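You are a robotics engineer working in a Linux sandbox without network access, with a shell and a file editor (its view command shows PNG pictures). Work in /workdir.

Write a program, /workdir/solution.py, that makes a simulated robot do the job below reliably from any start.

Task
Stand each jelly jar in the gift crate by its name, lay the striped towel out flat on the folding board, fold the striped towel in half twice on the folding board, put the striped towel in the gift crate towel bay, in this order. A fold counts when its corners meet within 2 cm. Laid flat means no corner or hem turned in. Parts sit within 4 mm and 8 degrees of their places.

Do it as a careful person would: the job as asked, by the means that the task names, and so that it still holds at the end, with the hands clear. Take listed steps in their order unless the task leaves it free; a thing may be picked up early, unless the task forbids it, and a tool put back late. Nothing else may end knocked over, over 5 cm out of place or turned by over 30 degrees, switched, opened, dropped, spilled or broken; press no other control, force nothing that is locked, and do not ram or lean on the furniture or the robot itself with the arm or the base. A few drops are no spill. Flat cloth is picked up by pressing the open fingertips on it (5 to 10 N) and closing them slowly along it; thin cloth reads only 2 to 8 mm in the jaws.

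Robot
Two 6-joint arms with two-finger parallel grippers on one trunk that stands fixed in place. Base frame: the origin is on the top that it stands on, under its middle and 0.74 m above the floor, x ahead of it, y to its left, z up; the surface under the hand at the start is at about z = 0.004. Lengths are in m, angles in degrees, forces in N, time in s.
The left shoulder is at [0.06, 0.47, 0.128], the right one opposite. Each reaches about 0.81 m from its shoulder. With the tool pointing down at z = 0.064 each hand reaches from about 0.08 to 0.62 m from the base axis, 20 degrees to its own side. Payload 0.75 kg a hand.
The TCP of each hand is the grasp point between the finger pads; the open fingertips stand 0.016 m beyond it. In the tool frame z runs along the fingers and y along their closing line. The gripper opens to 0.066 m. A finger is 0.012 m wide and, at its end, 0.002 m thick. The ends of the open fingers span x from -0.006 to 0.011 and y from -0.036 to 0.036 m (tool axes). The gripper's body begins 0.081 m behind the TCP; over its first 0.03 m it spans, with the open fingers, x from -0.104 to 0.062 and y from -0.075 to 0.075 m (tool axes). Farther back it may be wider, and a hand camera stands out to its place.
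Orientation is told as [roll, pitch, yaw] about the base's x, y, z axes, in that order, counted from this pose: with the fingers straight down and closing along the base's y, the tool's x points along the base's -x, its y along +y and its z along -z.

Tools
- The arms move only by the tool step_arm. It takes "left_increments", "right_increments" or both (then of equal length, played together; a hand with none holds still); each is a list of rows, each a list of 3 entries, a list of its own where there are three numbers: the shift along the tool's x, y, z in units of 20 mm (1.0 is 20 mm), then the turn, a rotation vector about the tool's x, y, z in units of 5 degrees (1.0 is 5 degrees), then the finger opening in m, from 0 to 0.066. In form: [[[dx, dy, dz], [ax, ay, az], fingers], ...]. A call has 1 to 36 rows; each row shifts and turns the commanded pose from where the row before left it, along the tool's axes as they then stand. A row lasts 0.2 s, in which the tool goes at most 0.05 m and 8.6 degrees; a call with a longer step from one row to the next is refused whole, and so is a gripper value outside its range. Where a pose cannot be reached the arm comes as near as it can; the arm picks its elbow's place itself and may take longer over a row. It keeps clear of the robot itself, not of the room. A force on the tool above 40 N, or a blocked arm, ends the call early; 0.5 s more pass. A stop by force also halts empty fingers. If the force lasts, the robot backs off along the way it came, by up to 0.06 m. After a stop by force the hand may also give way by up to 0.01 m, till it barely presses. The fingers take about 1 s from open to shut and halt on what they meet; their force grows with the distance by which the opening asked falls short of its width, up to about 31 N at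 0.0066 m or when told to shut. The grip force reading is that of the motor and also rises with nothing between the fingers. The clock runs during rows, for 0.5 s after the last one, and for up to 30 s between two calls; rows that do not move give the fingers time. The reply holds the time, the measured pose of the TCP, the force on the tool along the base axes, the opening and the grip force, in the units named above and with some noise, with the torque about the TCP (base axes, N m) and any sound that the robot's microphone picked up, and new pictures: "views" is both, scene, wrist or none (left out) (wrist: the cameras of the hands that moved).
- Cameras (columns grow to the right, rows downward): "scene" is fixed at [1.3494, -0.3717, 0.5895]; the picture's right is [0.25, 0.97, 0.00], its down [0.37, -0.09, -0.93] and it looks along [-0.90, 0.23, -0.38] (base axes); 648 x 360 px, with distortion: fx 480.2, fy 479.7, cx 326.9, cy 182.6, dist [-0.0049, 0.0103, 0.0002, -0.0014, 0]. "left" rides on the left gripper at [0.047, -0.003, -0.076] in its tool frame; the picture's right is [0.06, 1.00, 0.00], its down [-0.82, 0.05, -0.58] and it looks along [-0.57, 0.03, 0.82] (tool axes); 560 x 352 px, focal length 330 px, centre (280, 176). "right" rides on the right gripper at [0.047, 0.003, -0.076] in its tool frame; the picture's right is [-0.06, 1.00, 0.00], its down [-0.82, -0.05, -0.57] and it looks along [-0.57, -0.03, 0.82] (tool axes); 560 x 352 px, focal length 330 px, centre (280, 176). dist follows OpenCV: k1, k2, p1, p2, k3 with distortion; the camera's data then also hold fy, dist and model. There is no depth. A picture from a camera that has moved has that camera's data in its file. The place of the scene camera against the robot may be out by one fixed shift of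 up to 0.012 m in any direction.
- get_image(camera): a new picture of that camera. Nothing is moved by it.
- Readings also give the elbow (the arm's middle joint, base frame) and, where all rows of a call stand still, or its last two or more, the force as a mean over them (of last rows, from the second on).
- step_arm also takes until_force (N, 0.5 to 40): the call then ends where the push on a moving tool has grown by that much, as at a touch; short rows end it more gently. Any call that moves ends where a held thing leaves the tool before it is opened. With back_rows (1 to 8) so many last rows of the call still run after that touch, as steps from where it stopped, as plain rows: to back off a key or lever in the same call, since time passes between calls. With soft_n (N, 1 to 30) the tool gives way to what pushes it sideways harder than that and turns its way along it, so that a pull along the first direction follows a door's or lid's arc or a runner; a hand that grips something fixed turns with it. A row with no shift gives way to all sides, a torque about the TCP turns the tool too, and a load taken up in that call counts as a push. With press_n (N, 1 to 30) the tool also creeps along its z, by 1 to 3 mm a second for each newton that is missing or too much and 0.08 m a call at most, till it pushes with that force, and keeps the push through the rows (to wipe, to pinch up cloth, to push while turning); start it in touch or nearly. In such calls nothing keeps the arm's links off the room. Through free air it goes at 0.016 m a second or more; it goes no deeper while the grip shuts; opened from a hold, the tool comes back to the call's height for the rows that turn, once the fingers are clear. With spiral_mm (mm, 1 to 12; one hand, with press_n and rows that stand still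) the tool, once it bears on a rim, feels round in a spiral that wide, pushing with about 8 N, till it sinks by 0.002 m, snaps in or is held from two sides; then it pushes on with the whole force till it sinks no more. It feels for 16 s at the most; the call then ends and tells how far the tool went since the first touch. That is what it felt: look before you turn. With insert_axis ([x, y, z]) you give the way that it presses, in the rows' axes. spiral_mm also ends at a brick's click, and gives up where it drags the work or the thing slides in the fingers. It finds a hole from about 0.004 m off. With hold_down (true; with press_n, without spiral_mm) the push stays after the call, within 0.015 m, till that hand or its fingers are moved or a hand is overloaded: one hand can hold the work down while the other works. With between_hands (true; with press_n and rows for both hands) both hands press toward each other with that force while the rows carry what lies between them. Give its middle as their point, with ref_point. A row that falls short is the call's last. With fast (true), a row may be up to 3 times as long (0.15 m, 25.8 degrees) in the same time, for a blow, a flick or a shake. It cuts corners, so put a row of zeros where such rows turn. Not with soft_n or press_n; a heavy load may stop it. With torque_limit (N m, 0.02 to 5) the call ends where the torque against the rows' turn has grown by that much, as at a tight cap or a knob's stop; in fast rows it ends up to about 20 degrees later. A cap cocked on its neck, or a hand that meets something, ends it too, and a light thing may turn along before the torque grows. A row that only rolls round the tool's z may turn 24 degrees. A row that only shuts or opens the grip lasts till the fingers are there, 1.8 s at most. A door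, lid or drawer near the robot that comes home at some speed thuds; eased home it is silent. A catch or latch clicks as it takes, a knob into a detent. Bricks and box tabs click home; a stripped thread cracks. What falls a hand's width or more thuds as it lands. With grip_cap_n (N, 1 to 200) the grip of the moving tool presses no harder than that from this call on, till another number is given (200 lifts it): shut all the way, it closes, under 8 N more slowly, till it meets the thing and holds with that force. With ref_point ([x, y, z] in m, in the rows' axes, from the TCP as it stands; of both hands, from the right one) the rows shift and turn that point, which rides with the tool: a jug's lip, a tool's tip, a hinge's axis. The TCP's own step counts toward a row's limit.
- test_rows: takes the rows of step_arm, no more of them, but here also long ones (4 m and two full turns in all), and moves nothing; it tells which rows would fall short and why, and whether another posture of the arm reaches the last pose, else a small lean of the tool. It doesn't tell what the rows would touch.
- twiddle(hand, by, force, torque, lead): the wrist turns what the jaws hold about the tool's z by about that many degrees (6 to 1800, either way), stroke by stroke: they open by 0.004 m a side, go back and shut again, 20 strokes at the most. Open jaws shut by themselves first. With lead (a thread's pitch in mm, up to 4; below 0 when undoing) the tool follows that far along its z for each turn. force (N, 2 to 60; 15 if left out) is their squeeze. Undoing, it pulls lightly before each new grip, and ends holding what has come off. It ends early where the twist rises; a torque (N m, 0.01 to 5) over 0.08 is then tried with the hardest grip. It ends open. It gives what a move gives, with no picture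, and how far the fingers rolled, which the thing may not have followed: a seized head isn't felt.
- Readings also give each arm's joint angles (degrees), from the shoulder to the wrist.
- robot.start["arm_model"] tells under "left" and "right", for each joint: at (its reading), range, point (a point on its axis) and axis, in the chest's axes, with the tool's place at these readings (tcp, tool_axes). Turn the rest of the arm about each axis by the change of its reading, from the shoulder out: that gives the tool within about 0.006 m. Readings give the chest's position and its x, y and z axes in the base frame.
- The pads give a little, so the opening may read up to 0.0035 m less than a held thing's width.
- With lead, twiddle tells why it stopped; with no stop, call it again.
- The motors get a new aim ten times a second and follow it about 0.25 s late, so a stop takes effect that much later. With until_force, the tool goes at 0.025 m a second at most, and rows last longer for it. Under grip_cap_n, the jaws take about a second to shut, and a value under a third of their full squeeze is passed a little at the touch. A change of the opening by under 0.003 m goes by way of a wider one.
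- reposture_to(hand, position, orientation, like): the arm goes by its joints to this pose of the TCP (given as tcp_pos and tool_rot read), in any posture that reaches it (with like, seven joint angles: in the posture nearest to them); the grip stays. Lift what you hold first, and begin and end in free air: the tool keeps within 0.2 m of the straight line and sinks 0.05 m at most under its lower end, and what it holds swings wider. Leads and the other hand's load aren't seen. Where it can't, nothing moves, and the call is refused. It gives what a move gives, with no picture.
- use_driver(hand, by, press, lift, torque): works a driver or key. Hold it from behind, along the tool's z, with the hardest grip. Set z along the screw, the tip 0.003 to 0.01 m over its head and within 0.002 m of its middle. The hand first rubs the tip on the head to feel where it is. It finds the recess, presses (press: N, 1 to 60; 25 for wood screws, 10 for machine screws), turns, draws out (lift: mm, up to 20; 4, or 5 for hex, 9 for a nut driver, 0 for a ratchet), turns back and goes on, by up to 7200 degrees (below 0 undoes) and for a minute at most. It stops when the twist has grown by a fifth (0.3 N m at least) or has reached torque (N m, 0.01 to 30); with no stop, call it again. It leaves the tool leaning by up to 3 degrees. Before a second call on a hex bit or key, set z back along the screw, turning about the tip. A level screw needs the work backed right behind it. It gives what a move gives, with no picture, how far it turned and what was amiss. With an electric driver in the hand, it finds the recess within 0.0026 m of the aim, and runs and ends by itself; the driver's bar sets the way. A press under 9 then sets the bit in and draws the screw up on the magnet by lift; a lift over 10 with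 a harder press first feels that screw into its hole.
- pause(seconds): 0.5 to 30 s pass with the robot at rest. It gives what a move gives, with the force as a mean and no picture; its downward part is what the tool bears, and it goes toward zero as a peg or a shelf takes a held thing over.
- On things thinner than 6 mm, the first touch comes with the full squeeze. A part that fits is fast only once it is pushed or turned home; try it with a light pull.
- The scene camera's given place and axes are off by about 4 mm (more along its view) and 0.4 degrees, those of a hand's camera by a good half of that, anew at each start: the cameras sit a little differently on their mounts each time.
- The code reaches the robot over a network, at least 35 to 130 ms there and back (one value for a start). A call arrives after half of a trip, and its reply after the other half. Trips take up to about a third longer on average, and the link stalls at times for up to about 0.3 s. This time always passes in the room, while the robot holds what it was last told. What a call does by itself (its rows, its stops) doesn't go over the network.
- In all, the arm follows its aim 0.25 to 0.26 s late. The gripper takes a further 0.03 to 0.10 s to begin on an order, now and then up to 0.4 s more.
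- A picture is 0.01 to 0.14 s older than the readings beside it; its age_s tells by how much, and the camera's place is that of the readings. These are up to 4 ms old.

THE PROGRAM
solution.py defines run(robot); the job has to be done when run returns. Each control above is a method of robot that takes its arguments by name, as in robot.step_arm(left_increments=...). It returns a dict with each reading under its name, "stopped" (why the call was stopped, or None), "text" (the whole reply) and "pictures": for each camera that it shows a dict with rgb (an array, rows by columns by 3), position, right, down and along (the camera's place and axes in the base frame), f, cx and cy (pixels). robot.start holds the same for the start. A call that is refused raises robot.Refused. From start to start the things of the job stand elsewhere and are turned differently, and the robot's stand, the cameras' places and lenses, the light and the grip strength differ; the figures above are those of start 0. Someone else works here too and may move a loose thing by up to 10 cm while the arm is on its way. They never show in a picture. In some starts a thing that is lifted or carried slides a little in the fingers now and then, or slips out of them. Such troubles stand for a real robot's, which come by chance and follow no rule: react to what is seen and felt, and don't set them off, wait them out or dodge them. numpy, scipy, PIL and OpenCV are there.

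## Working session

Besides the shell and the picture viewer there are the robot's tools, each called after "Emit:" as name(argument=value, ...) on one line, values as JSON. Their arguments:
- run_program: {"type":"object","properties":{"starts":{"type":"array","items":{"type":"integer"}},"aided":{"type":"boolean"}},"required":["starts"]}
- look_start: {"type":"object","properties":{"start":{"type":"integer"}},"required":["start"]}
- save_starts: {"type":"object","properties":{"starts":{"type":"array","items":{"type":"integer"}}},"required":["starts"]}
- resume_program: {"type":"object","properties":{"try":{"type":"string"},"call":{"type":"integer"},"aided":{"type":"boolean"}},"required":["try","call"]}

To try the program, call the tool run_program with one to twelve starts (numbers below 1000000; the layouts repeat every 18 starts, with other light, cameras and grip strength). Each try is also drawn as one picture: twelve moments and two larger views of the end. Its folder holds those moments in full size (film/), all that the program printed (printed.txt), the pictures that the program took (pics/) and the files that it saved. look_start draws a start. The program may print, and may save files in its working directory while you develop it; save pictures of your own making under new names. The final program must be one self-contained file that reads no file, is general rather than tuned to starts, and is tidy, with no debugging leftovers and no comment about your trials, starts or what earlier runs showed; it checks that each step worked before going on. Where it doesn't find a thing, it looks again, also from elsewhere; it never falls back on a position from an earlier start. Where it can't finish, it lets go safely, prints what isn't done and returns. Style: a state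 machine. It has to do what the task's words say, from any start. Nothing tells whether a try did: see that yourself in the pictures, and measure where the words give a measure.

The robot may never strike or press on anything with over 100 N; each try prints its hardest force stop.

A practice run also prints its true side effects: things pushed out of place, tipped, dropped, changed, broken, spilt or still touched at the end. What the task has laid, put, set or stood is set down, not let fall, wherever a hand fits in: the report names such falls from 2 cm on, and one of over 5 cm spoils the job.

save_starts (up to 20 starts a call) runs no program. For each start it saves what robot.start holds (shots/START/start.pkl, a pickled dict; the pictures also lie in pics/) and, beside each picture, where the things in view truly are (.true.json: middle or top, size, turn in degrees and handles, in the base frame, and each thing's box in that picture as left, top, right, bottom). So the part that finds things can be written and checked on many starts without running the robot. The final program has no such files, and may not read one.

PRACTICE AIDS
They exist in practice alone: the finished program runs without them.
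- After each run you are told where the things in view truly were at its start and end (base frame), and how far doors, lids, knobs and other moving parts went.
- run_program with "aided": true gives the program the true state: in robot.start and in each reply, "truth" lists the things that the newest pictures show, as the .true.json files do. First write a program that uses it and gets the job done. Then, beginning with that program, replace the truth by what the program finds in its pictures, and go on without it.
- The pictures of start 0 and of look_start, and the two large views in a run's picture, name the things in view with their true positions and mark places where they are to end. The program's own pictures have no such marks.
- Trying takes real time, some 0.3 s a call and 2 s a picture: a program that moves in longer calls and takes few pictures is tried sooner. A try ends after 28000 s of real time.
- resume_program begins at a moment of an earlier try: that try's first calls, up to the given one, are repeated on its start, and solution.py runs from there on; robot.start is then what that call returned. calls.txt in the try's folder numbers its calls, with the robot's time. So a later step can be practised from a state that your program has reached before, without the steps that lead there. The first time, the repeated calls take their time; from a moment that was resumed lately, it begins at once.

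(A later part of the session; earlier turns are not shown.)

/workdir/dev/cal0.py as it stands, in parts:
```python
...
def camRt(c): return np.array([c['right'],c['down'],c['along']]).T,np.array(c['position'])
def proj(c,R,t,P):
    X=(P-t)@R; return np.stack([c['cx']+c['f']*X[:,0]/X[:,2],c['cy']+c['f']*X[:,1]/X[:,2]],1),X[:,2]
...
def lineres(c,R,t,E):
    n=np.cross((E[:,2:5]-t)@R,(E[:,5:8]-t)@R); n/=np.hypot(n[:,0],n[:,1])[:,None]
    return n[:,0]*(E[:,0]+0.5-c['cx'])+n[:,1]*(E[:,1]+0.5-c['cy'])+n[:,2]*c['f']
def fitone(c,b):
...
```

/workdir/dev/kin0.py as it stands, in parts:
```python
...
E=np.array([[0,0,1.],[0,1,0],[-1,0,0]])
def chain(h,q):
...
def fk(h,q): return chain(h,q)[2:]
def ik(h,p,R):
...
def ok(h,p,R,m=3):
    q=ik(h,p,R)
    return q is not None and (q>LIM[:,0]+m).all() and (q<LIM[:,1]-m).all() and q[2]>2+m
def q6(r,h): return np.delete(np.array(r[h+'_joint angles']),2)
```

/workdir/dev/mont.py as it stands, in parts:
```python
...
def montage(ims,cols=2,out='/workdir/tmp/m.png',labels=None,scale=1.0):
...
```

```bash
cd /workdir/dev; cat > cal1.py <<'EOF'
from cal0 import *
D=pickle.load(open('../tmp/cal.pkl','rb'))
CAM={h:(np.array([0.047,s*0.003,-0.076]),None) for h,s in(('left',-1),('right',1))}
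def gravity(h,q):
    P,A,p,R=chain(h,q)
    ms=[(0.8,(P[1]+P[2])/2,1),(0.35,(P[2]+P[3])/2,2),(0.4,(P[3]+P[4])/2,3),(0.9,P[4]+0.09*R[:,2]-0.01*R[:,0],5)]
    tau=np.zeros(6)
    for m,c,k in ms:
        for j in range(k+1): tau[j]+=A[j]@np.cross(c-P[j],[0,0,-9.81*m])
    return tau
def pose(h,d,x,mode):
    q=d['q']; dq=x[:6].copy()
    if 'g' in mode: dq+=x[12:18]*d['tau']
    if 'b' in mode: dq+=x[18:24]*np.tanh(d['tau']/0.1)
    if 'd' in mode: dq+=x[24:30]*np.tanh((q-d['qp'])/0.5)
    if 's' in mode: dq+=x[30:36]*np.radians(q-[40,0,100,0,80,0])
    p0,Ra=fk(h,q); p1,Rb=fk(h,q+dq)
    Rc,tc=camRt(d['c'])
    Rl=Ra.T@Rc; tl=Ra.T@(tc-p0)
    return Rb@Rot.from_rotvec(np.radians(x[6:9])).as_matrix()@Rl, p1+Rb@(tl+x[9:12]/1000)
for (s,h),L in D.items():
    for d in L:
        d['tau']=gravity(h,d['q'])
        if h=='left': d['E']=d['E'][d['E'][:,8]!=2]
    for mode in('','g','gb','gd','gs'):
        sig=np.r_[[3]*6,[0.25]*3,[2]*3,[1]*6,[1]*6,[1]*6,[1]*6]
        def f(x): return np.concatenate([lineres(d['c'],*pose(h,d,x,mode),d['E']) for d in L if len(d['E'])]+[x/sig*2])
        x=least_squares(f,np.zeros(36),loss='soft_l1',max_nfev=15).x
        r=f(x)[:-36]
        ex={'':[],'g':x[12:18],'gb':x[12:24],'gd':np.r_[x[12:18],x[24:30]],'gs':np.r_[x[12:18],x[30:36]]}[mode]
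        print(s,h,mode.ljust(2),'mad %.2f'%(1.48*np.median(abs(r))),x[:6].round(1),x[6:12].round(1) if mode=='' else np.round(ex,2))
EOF
time python3 cal1.py
```

```text
1 left    mad 0.47 [ 0.6  0.6 -0.1 -2.2  0.1  0.6] [ 0.2 -0.   0.  -0.4 -0.8 -3.6]
1 left g  mad 0.41 [ 0.6  0.4 -0.  -2.2 -0.2  0.5] [-0.    0.02  0.05 -0.23  0.01 -4.53]
1 left gb mad 0.36 [ 0.6  0.2  0.2 -2.2 -0.2  0.4] [ 0.    0.03  0.02 -0.9   0.53 -0.05 -0.    0.02  0.02  0.19 -0.05 -0.83]
1 left gd mad 0.37 [ 0.6  0.3  0.1 -2.2 -0.1  0.4] [-0.    0.02  0.03 -0.3  -0.22 -2.13  0.01 -0.02 -0.01 -0.01 -0.07 -0.02]
1 left gs mad 0.32 [ 0.6  0.7 -0.4 -2.2 -0.1  0.3] [ 0.   -0.07  0.16 -1.32 -0.49 -0.38 -0.23 -0.08 -0.52 -0.88 -0.58 -0.2 ]
1 right    mad 0.89 [-0.5  0.5 -0.5 -0.5  1.8  0.9] [-0.4 -0.1 -0.1 -1.3 -5.2 -0.3]
1 right g  mad 0.83 [-0.4  0.3 -1.7 -0.7  1.5  0.6] [ 0.    0.    0.38 -0.55  0.18 -1.08]
1 right gb mad 0.77 [-0.4  0.4 -1.4 -0.6  1.4  0.7] [-0.   -0.01  0.37 -0.83 -0.99 -0.05 -0.    0.04 -0.12  0.09  0.23 -0.7 ]
1 right gd mad 0.64 [-0.4  0.3 -1.9 -0.6  1.6  0.7] [-0.   -0.02  0.44 -0.31  0.12 -0.72  0.07  0.05 -0.01  0.03 -0.05 -0.07]
1 right gs mad 0.68 [-0.4  1.9 -2.2 -0.6  1.6  0.7] [ 0.   -0.3   0.48 -2.08 -0.81  0.32 -0.44  0.8  -0.71 -1.49 -1.09 -0.16]
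2 left    mad 0.26 [ 0.6  0.2  0.  -1.7 -0.6  2.3] [-0.2 -0.4  0.  -1.6 -1.   1.1]
2 left g  mad 0.25 [ 0.6 -0.2 -0.  -1.6 -0.5  2.2] [-0.    0.04  0.03  0.27  0.14  0.28]
2 left gb mad 0.26 [ 0.6 -0.1 -0.  -1.7 -0.5  2.2] [-0.    0.04  0.03  0.32  0.07  0.02  0.   -0.03 -0.01 -0.03  0.01  0.15]
2 left gd mad 0.25 [ 0.6 -0.1  0.1 -1.6 -0.5  2.2] [ 0.    0.03 -0.02  0.27  0.23  0.3  -0.   -0.01 -0.01  0.    0.    0.01]
2 left gs mad 0.21 [ 0.7  0.2 -0.3 -1.6 -0.8  2.3] [-0.   -0.01  0.12  0.05 -0.14  0.08 -0.31  0.01 -0.25  0.05 -0.22 -0.08]
2 right    mad 1.08 [ 0.5  0.5 -0.9 -3.   2.1 -0.2] [-0.2  0.3  0.  -7.1 -1.   7.6]
2 right g  mad 0.99 [ 0.6  0.5 -3.4 -3.   2.  -0.1] [ 0.   -0.01  0.66 -0.15 -0.17 -2.46]
2 right gb mad 0.98 [ 0.7  0.5 -2.5 -3.   1.8 -0.2] [ 0.   -0.01  0.78  0.19 -0.22 -0.03  0.    0.05 -1.23 -0.16 -0.03 -0.48]
2 right gd mad 0.84 [ 0.6  0.3 -4.1 -3.1  1.7 -0.2] [-0.    0.03  0.92 -0.7  -0.44 -4.97 -0.   -0.    0.04 -0.08  0.04  0.01]
2 right gs mad 0.53 [ 0.6  1.  -0.2 -3.1  0.5 -0.3] [ 0.   -0.07  0.15 -0.61 -0.48 -0.1  -1.49 -1.12 -0.77 -0.02 -0.27 -0.34]
3 left    mad 0.49 [ 2.1 -0.1  0.2 -5.  -1.8 -1. ] [-0.1 -0.2  0.  -0.2 -1.9  5. ]
3 left g  mad 0.34 [ 2.1 -0.9 -1.1 -4.8 -1.7 -1. ] [ 0.    0.1   0.39  0.51 -0.18  0.97]
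3 left gb mad 0.35 [ 2.1 -0.8 -1.2 -4.8 -1.5 -1. ] [-0.    0.1   0.38  0.27  0.03  0.03  0.   -0.08 -0.11  0.06 -0.08  0.5 ]
3 left gd mad 0.35 [ 2.1 -0.9 -1.1 -4.8 -1.7 -1. ] [ 0.    0.1   0.41  0.51 -0.28  0.54 -0.01 -0.02 -0.03  0.01 -0.02 -0.02]
3 left gs mad 0.32 [ 2.1 -0.1 -1.1 -4.8 -1.9 -1.2] [-0.   -0.02  0.4   1.39 -0.43  0.17 -0.3   0.32 -0.31  0.8  -0.26 -0.15]
3 right    mad 0.63 [ 0.2 -0.4  0.4  0.5 -0.9 -0.9] [-0.4 -0.1  0.  -3.9  0.8  4.8]
3 right g  mad 0.56 [ 0.2 -0.6  0.2  0.5 -0.6 -1. ] [-0.    0.04  0.    0.44  0.03  0.52]
3 right gb mad 0.55 [ 0.1 -0.5  0.1  0.5 -0.5 -0.5] [ 0.    0.04 -0.    0.63  0.16  0.03 -0.   -0.05  0.01 -0.06 -0.03  0.25]
3 right gd mad 0.63 [ 0.2 -0.7  0.6  0.5 -0.6 -0.7] [ 0.    0.08 -0.11  0.38  0.1   0.33 -0.   -0.06 -0.01 -0.01 -0.   -0.  ]
3 right gs mad 0.53 [ 0.2  0.2  0.7  0.6 -0.7 -0.6] [ 0.   -0.12 -0.08  1.56 -0.43 -0.07 -0.23  0.08 -0.79  0.86 -0.49 -0.09]
24 left    mad 0.33 [-1.6  0.3 -0.3  3.9  0.7 -1.2] [ 0.2 -0.  -0.  -0.6  1.3  0.3]
24 left g  mad 0.29 [-1.6  0.5 -0.9  3.8  0.6 -1.2] [-0.   -0.02  0.12 -0.28 -0.07 -0.31]
24 left gb mad 0.28 [-1.6  0.5 -0.7  3.8  0.6 -1.2] [-0.   -0.02  0.11 -0.25 -0.05 -0.01  0.    0.08 -0.15 -0.03 -0.02 -0.14]
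24 left gd mad 0.27 [-1.6  0.4 -1.1  3.8  0.6 -2.1] [ 0.   -0.    0.17 -0.41 -0.14 -0.2   0.    0.    0.01 -0.02  0.   -0.  ]
24 left gs mad 0.21 [-1.4  0.9 -0.4  3.9  0.4 -1. ] [ 0.   -0.06 -0.01 -0.73 -0.11 -0.14 -0.4  -0.27 -0.41 -0.34 -0.25 -0.08]
24 right    mad 0.34 [-0.1 -0.2  0.5 -0.1 -0.1 -5. ] [ 0.  -0.2 -0.  -1.8 -0.3 -0.7]
24 right g  mad 0.35 [-0.1 -0.1  0.1 -0.1  0.  -5. ] [-0.   -0.01  0.05  0.17  0.13 -0.28]
24 right gb mad 0.32 [-0.1 -0.1  0.1 -0.1 -0.  -5. ] [ 0.   -0.01  0.04  0.5   0.18 -0.01  0.   -0.01  0.02 -0.07 -0.01 -0.07]
24 right gd mad 0.34 [-0.1 -0.  -0.1 -0.   0.  -5. ] [-0.   -0.03  0.09  0.24  0.12 -0.39 -0.02  0.02 -0.03  0.01 -0.03 -0.03]
24 right gs mad 0.32 [-0.1  0.2  0.3 -0.  -0.1 -5. ] [-0.   -0.09  0.05  0.05 -0.2  -0.17 -0.25 -0.08 -0.52 -0.16 -0.35 -0.11]
real	0m43.817s
user	1m24.358s
sys	0m0.164s
```

```bash
cd /workdir/dev; cat > cal2.py <<'EOF'
from cal0 import *
from mont import montage
D=pickle.load(open('../tmp/cal.pkl','rb'))
def pose(h,q,c,x):
    p0,Ra=fk(h,q); p1,Rb=fk(h,q+x[:6]); Rc,tc=camRt(c)
    return Rb@Rot.from_rotvec(np.radians(x[6:9])).as_matrix()@Ra.T@Rc, p1+Rb@(Ra.T@(tc-p0)+x[9:12]/1000)
s,h=2,'left'
L=D[s,h]
for d in L: d['E']=d['E'][d['E'][:,8]!=2]
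sig=np.r_[[3]*6,[0.25]*3,[2]*3]
x=least_squares(lambda x:np.concatenate([lineres(d['c'],*pose(h,d['q'],d['c'],x),d['E']) for d in L if len(d['E'])]+[x/sig*2]),np.zeros(12),loss='soft_l1').x
LL=pickle.load(open(f'../runs/005_start{s}/log.pkl','rb'))
cr=np.array([t for t in LL[0]['truth'] if t['name']=='gift crate'][0]['centre'])
ims=[];lab=[]
for i,r in enumerate(LL):
    if h in r.get('pictures',{}):
        c=r['pictures'][h]; R,t=pose(h,q6(r,h),c,x)
        u,dep=proj(c,R,t,np.array([cr+[0,0.11,0.02]]))
        if not(60<u[0,0]<500 and 10<u[0,1]<340): continue
        for z in(0.042,):
            X,Y=np.meshgrid(np.arange(-0.14,0.14,0.0005),np.arange(0.03,0.16,0.0005),indexing='ij')
            P=np.stack([X+cr[0],Y+cr[1],X*0+z],-1).reshape(-1,3); u,_=proj(c,R,t,P); u=(u-0.5).reshape(*X.shape,2).astype(np.float32)
            im=cv2.remap(c['rgb'][...,::-1],u[...,0],u[...,1],cv2.INTER_CUBIC)
            for k in range(0,560,40): im[k,:8]=(255,0,0)
            for k in range(0,260,20): im[-8:,k]=(255,0,0)
            ims.append(im); lab.append(str((t-cr).round(2)))
montage(ims[:5],5,labels=lab)
EOF
python3 cal2.py
```

```text
(no output)
```

View /workdir/tmp/m.png

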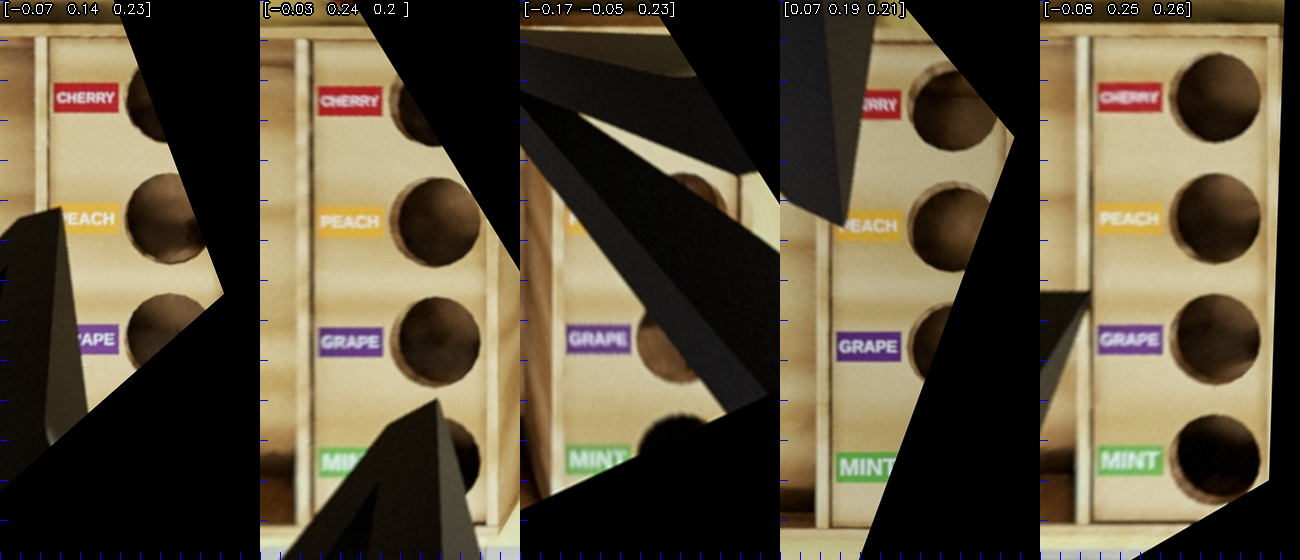

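```bash
cd /workdir/dev; cat > cal3.py <<'EOF'
from cal0 import *
D=pickle.load(open('../tmp/cal.pkl','rb'))
def pose(h,d,x):
    q=d['q'];c=d['c']
    p0,Ra=fk(h,q); p1,Rb=fk(h,q+x[:6]); Rc,tc=camRt(c)
    return Rb@Rot.from_rotvec(np.radians(x[6:9])).as_matrix()@Ra.T@Rc, p1+Rb@(Ra.T@(tc-p0)+x[9:12]/1000)
def res(h,d,x):
    c=dict(d['c']); c['f']*=1+x[12]/100; E=d['E'].copy()
    R,t=pose(h,d,x)
    # radial distortion
    uv=(E[:,:2]+0.5-[c['cx'],c['cy']])/c['f']; r2=(uv**2).sum(1)[:,None]; E[:,:2]=uv*(1+x[13]/100*r2)*c['f']+[c['cx'],c['cy']]-0.5
    return lineres(c,R,t,E)+x[14]
for (s,h),L in D.items():
  for d in L:
    if h=='left': d['E']=d['E'][d['E'][:,8]!=2]
  sig=np.r_[[3]*6,[0.25]*3,[2]*3,2,5,1]
  f=lambda x:np.concatenate([res(h,d,x) for d in L if len(d['E'])]+[x/sig*2])
  x=least_squares(f,np.zeros(15),loss='soft_l1',max_nfev=20).x
  print(s,h,'mad %.2f'%(1.48*np.median(abs(f(x)))),x.round(1))
  if (s,h) in((2,'right'),):
    for d in L:
        r=res(h,d,x); print('   ',d['q'],d['c']['age_s'],[round(float(np.median(r[d['E'][:,8]==k])),1) if (d['E'][:,8]==k).sum()>3 else None for k in range(4)])
EOF
python3 cal3.py
```

```text
1 left mad 0.42 [ 0.6  0.7 -0.4 -2.2  0.2  0.6  0.   0.1  0.  -2.6 -2.1 -2.3 -0.6  0.8 -0.7]
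1 right mad 0.94 [-0.5  0.5 -0.7 -0.6  2.1  0.7 -0.4 -0.5  0.   1.2 -4.6  1.2  0.3  1.4 -1.1]
2 left mad 0.24 [ 0.6  0.3 -0.2 -1.7 -0.5  2.2 -0.2 -0.4  0.  -0.9 -1.3  0.3  0.2  0.3 -0.4]
2 right mad 0.78 [ 0.5  0.7 -1.4 -3.   2.6 -0.3 -0.2 -0.1  0.  -5.  -1.1 10.2 -1.1  0.6 -2.4]
    [ 49.2   1.2  74.1   0.1 105.9  48.9] 0.052 [1.2, -1.9, -3.2, None]
    [   6.8    3.6  101.4   20.5   74.1 -105.8] 0.031 [None, -0.5, -1.1, -1.2]
    [ 50.1  -9.3 108.5 -19.3  97.9 -28.6] 0.035 [-0.2, -0.7, None, None]
    [ 56.2  -5.8 102.3 -10.3 101.1 -20.9] 0.053 [-1.2, -2.3, None, 1.0]
    [ 36.   -8.3 108.7   4.7  99.3 -17.8] 0.037 [-0.5, -1.0, 0.6, -0.2]
    [ 51.8  -1.7 100.8   1.  100.7  28.4] 0.031 [-0.5, -2.0, None, 1.8]
    [ 38.3 -18.4 108.3  -3.9  99.7 -24.2] 0.049 [0.2, 0.5, 0.7, 0.2]
    [ 21.2 -15.6 101.2   2.8 108.9 -28.8] 0.04 [1.3, -0.9, -0.2, 0.1]
    [ 25.1 -22.1 118.8   7.4  98.9 -20.7] 0.045 [0.6, 0.6, 1.5, 0.4]
    [  -1.1  -18.1  104.5   16.6   90.  -115.4] 0.028 [0.1, -1.0, -0.4, 0.1]
    [ 62.8  -8.4 110.5   1.6  70.3  80.1] 0.038 [0.2, -0.6, 0.0, None]
    [ -18.9  -16.1  115.2   22.3   90.8 -110.7] 0.053 [-0.9, 0.3, -0.1, 0.3]
    [ 16.3 -24.2 112.8  -2.4  76.4 -89.1] 0.024 [0.2, 0.3, -0.0, -0.5]
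    [ 72.3 -23.2 118.5  -7.7  67.1  91.5] 0.028 [1.4, 0.5, 0.8, None]
    [ 50.8 -12.6 104.8  -2.9  97.7 -11.8] 0.054 [-0.6, 0.2, 0.6, 0.3]
    [ 44.2  -0.3 100.2 -10.4  85.9 -27. ] 0.038 [None, 0.5, -0.8, None]
    [ 77.8  -5.2 102.  -11.1  90.7  36.8] 0.053 [0.1, -0.2, 0.5, 2.7]
    [  18.7  -17.8  124.7    5.6   67.4 -101.5] 0.045 [None, 1.5, 0.7, -0.7]
    [ 30.8 -11.6 111.2  19.   91.8  42.8] 0.026 [1.2, -0.6, None, 0.3]
    [  -4.3  -12.   104.2    7.2   85.  -117.5] 0.05 [0.5, -1.5, -0.3, -0.1]
    [ 29.4 -20.5 112.2   9.6  89.5 -33. ] 0.033 [0.5, 1.1, 0.3, -1.2]
    [ 28.1  -5.  105.3  33.8  93.6  46.5] 0.049 [-0.0, None, -1.2, -0.5]
    [ 13.8 -29.3 115.5   2.8  86.2 -96.7] 0.053 [-0.7, -0.2, 0.6, 0.3]
3 left mad 0.41 [ 2.1 -0.  -0.  -5.  -1.7 -1.  -0.1 -0.3  0.   4.  -2.6  1.9  0.7 -0.1 -0.8]
3 right mad 0.51 [ 0.2 -0.3  0.   0.5 -0.6 -0.8 -0.3 -0.2 -0.  -3.   1.5  4.4 -1.  -1.1 -1.8]
24 left mad 0.22 [-1.7  0.2 -0.3  3.9  0.8 -1.3  0.  -0.  -0.  -0.7  0.8  0.  -0.   0.3 -0.8]
24 right mad 0.26 [-0.1 -0.1  0.3 -0.1 -0.  -5.   0.1 -0.3 -0.  -1.3 -0.2  0.2 -0.4  0.2 -0.8]
```

Emit:
save_starts(starts=[18,19,20,21,22,23,24,25,26,27,28,29,30,31,32,33,34,35])

```text
shots/18: start.pkl, pics/000_scene.true.json, pics/000_right.true.json, pics/000_left.true.json
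shots/19: start.pkl, pics/000_scene.true.json, pics/000_right.true.json, pics/000_left.true.json
shots/20: start.pkl, pics/000_scene.true.json, pics/000_right.true.json, pics/000_left.true.json
shots/21: start.pkl, pics/000_scene.true.json, pics/000_right.true.json, pics/000_left.true.json
shots/22: start.pkl, pics/000_scene.true.json, pics/000_right.true.json, pics/000_left.true.json
shots/23: start.pkl, pics/000_scene.true.json, pics/000_right.true.json, pics/000_left.true.json
shots/24: start.pkl, pics/000_scene.true.json, pics/000_right.true.json, pics/000_left.true.json
shots/25: start.pkl, pics/000_scene.true.json, pics/000_right.true.json, pics/000_left.true.json
shots/26: start.pkl, pics/000_scene.true.json, pics/000_right.true.json, pics/000_left.true.json
shots/27: start.pkl, pics/000_scene.true.json, pics/000_right.true.json, pics/000_left.true.json
shots/28: start.pkl, pics/000_scene.true.json, pics/000_right.true.json, pics/000_left.true.json
shots/29: start.pkl, pics/000_scene.true.json, pics/000_right.true.json, pics/000_left.true.json
shots/30: start.pkl, pics/000_scene.true.json, pics/000_right.true.json, pics/000_left.true.json
shots/31: start.pkl, pics/000_scene.true.json, pics/000_right.true.json, pics/000_left.true.json
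shots/32: start.pkl, pics/000_scene.true.json, pics/000_right.true.json, pics/000_left.true.json
shots/33: start.pkl, pics/000_scene.true.json, pics/000_right.true.json, pics/000_left.true.json
shots/34: start.pkl, pics/000_scene.true.json, pics/000_right.true.json, pics/000_left.true.json
shots/35: start.pkl, pics/000_scene.true.json, pics/000_right.true.json, pics/000_left.true.json
```

```bash
cd /workdir/dev; cat > col0.py <<'EOF'
from cal0 import *
import json
from mont import montage
rows=[];ims=[]
for s in range(36):
    d=pickle.load(open(f'../shots/{s}/start.pkl','rb')); T={t['name']:t for t in json.load(open(f'../shots/{s}/pics/000_scene.true.json'))['things']}
    c=d['pictures']['scene']; R,t=camRt(c); b=np.array(T['folding board']['top'])
    def col(P):
        u,_=proj(c,R,t,np.array(P)); u=u.astype(int); ok=(u[:,0]>=0)&(u[:,0]<648)&(u[:,1]>=0)&(u[:,1]<360); u=u[ok]; return np.median(c['rgb'][u[:,1],u[:,0]],0)
    rng=np.random.default_rng(0)
    bc=col(b+rng.uniform(-1,1,(200,3))*[.12,.15,0]); tc=col(b+[-0.22,-0.05,0]+rng.uniform(-1,1,(200,3))*[.03,.1,0]); cc=col(np.array(T['gift crate towel bay']['top'])+rng.uniform(-1,1,(200,3))*[.08,.06,0])
    hs=lambda v:cv2.cvtColor(np.float32([[v/255]]),cv2.COLOR_RGB2HSV)[0,0].round(2)
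    rows.append(np.r_[hs(bc),hs(tc),hs(cc)])
    if s>=18: ims+= [d['pictures']['left']['rgb'][...,::-1],d['pictures']['right']['rgb'][...,::-1]]
rows=np.array(rows); print(rows.min(0));print(np.median(rows,0));print(rows.max(0))
montage(ims,6,scale=0.38)
EOF
python3 col0.py
```

```text
[21.98  0.51  0.42 41.79  0.36  0.58 28.74  0.38  0.33]
[23.39   0.65   0.61  46.19   0.505  0.835 38.38   0.5    0.825]
[25.87  0.72  0.77 51.54  0.59  1.   43.16  0.74  1.  ]
```

View /workdir/tmp/m.png

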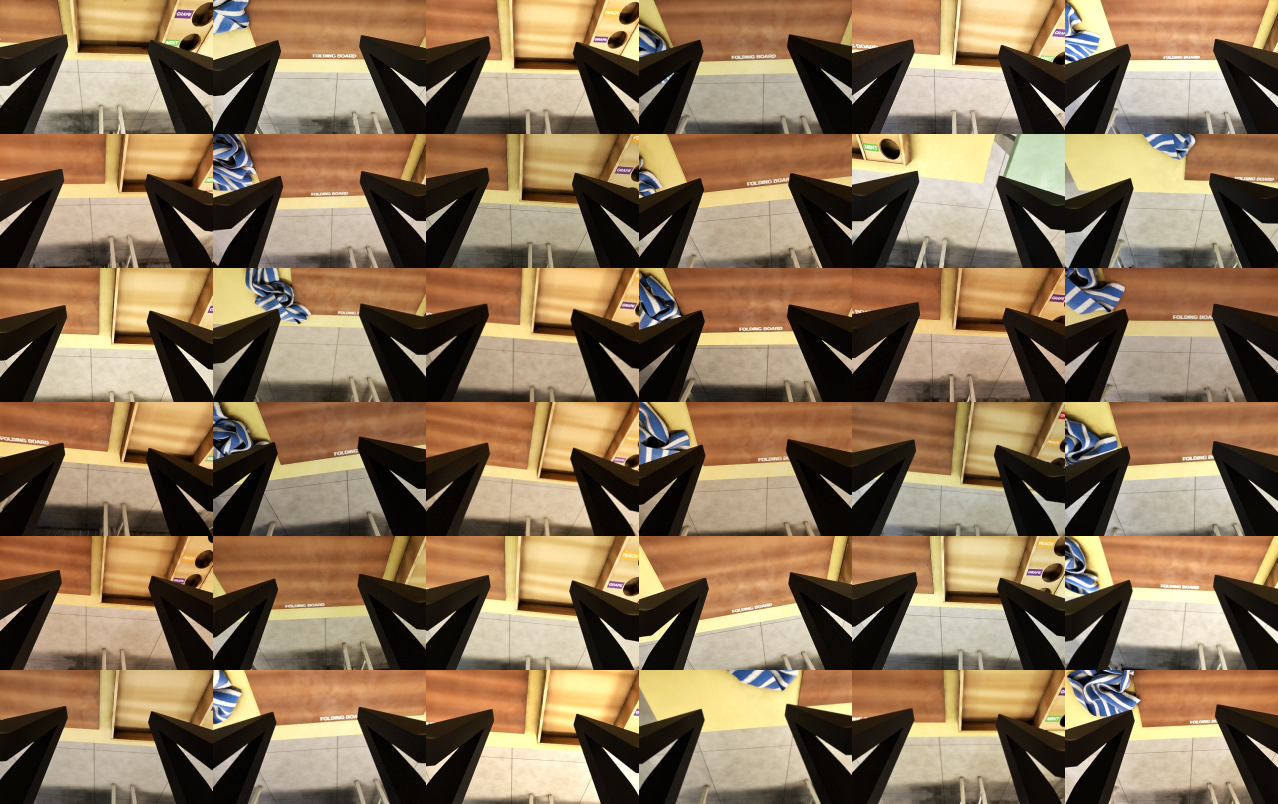

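```bash
cd /workdir/dev; cat > fr0.py <<'EOF'
from kin0 import *; from lib0 import *
from cal0 import *
for s in (1,2,3,24):
    L=pickle.load(open(f'../runs/005_start{s}/log.pkl','rb'))
    for h in H:
        X=[];Y=[];Q=[]
        for a,b in zip(L[1:-1],L[2:]):
            if h not in b.get('pictures',{}) : continue
            p,R=b['cmd'][h]; p0,Ra=a['cmd'][h]
            if not ok(h,p,R,1): continue
            qc=ik(h,p,R); Rp=R@Rot.from_rotvec(0.1*Rot.from_matrix(R.T@Ra).as_rotvec()).as_matrix()
            qp=ik(h,p+0.1*(p0-p),Rp)
            qr=ik(h,np.array(b[h+'_tcp_pos']),rpy(b[h+'_tool_rot']))
            X.append(qc-qp);Y.append(qr-qc);Q.append(qc)
        X=np.array(X);Y=np.array(Y); out=''
        for j in range(6):
            m=abs(X[:,j])>0.3
            A=np.c_[np.sign(X[m,j]),np.ones(m.sum())]; c=np.linalg.lstsq(A,Y[m,j],rcond=None)[0]
            out+=' | %.2f %.2f sd%.2f'%(c[0],c[1],(Y[m,j]-A@c).std())
        print(s,h.ljust(5),out)
EOF
python3 fr0.py
```

```text
1 left   | -0.20 0.01 sd0.31 | -0.41 -0.10 sd0.23 | -0.41 0.26 sd0.35 | 0.10 -0.04 sd0.45 | -0.03 -0.18 sd0.16 | -0.28 -0.17 sd0.44
1 right  | -0.23 -0.17 sd0.30 | -0.32 -0.21 sd0.21 | -0.51 0.23 sd0.34 | 0.04 0.33 sd0.35 | -0.23 -0.08 sd0.23 | -0.19 -0.14 sd0.36
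2 left   | -0.13 -0.14 sd0.28 | -0.42 -0.32 sd0.25 | -0.46 0.44 sd0.27 | -0.06 0.22 sd0.41 | -0.16 -0.13 sd0.26 | -0.09 -0.21 sd0.43
2 right  | -0.17 -0.20 sd0.25 | -0.37 -0.01 sd0.17 | -0.45 0.31 sd0.21 | -0.11 0.37 sd0.35 | -0.09 -0.06 sd0.18 | -0.17 -0.27 sd0.33
3 left   | -0.16 -0.19 sd0.33 | -0.31 -0.36 sd0.24 | -0.45 0.43 sd0.22 | -0.00 0.17 sd0.42 | -0.11 -0.04 sd0.23 | -0.21 -0.19 sd0.39
3 right  | -0.06 -0.06 sd0.34 | -0.17 -0.36 sd0.31 | -0.37 0.59 sd0.35 | 0.06 -0.10 sd0.49 | -0.04 -0.36 sd0.23 | -0.15 -0.08 sd0.51
24 left   | -0.11 -0.14 sd0.34 | -0.37 -0.79 sd0.29 | -0.55 0.59 sd0.30 | 0.01 -0.06 sd0.36 | -0.25 -0.09 sd0.23 | -0.04 -0.29 sd0.29
24 right  | -0.19 -0.00 sd0.24 | -0.40 0.04 sd0.27 | -0.56 0.24 sd0.33 | -0.12 -0.05 sd0.41 | -0.08 -0.23 sd0.28 | -0.27 0.07 sd0.29
```

```bash
cd /workdir/dev; cat > t0.py <<'EOF'
from cal0 import *
from mont import montage
ims=[]
for s,i in((2,26),(3,30),(24,30),(1,32)):
    L=pickle.load(open(f'../runs/005_start{s}/log.pkl','rb'))
    b=np.array([t for t in L[0]['truth'] if t['name']=='folding board'][0]['top'])
    c=L[i]['pictures']['right']; x,E,sd,(R,t)=fitone(c,b)
    for k in range(4):
        e=E[E[:,8]==k]
        if len(e)==0: ims.append(np.zeros((200,200,3),np.uint8)); continue
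        u=e[len(e)//2,:2]; im=cv2.copyMakeBorder(c['rgb'][...,::-1],20,20,20,20,0); a,bb=np.round(u).astype(int)
        p=cv2.resize(im[bb+10:bb+30,a+10:a+30],None,fx=10,fy=10,interpolation=cv2.INTER_NEAREST)
        cv2.circle(p,(int((u[0]-a+10.5)*10),int((u[1]-bb+10.5)*10)),3,(255,0,0),-1); cv2.putText(p,str(e[0,4]),(5,20),0,.5,(0,0,255)); ims.append(p)
montage(ims,8,scale=0.8)
EOF
python3 t0.py
```

```text
(no output)
```

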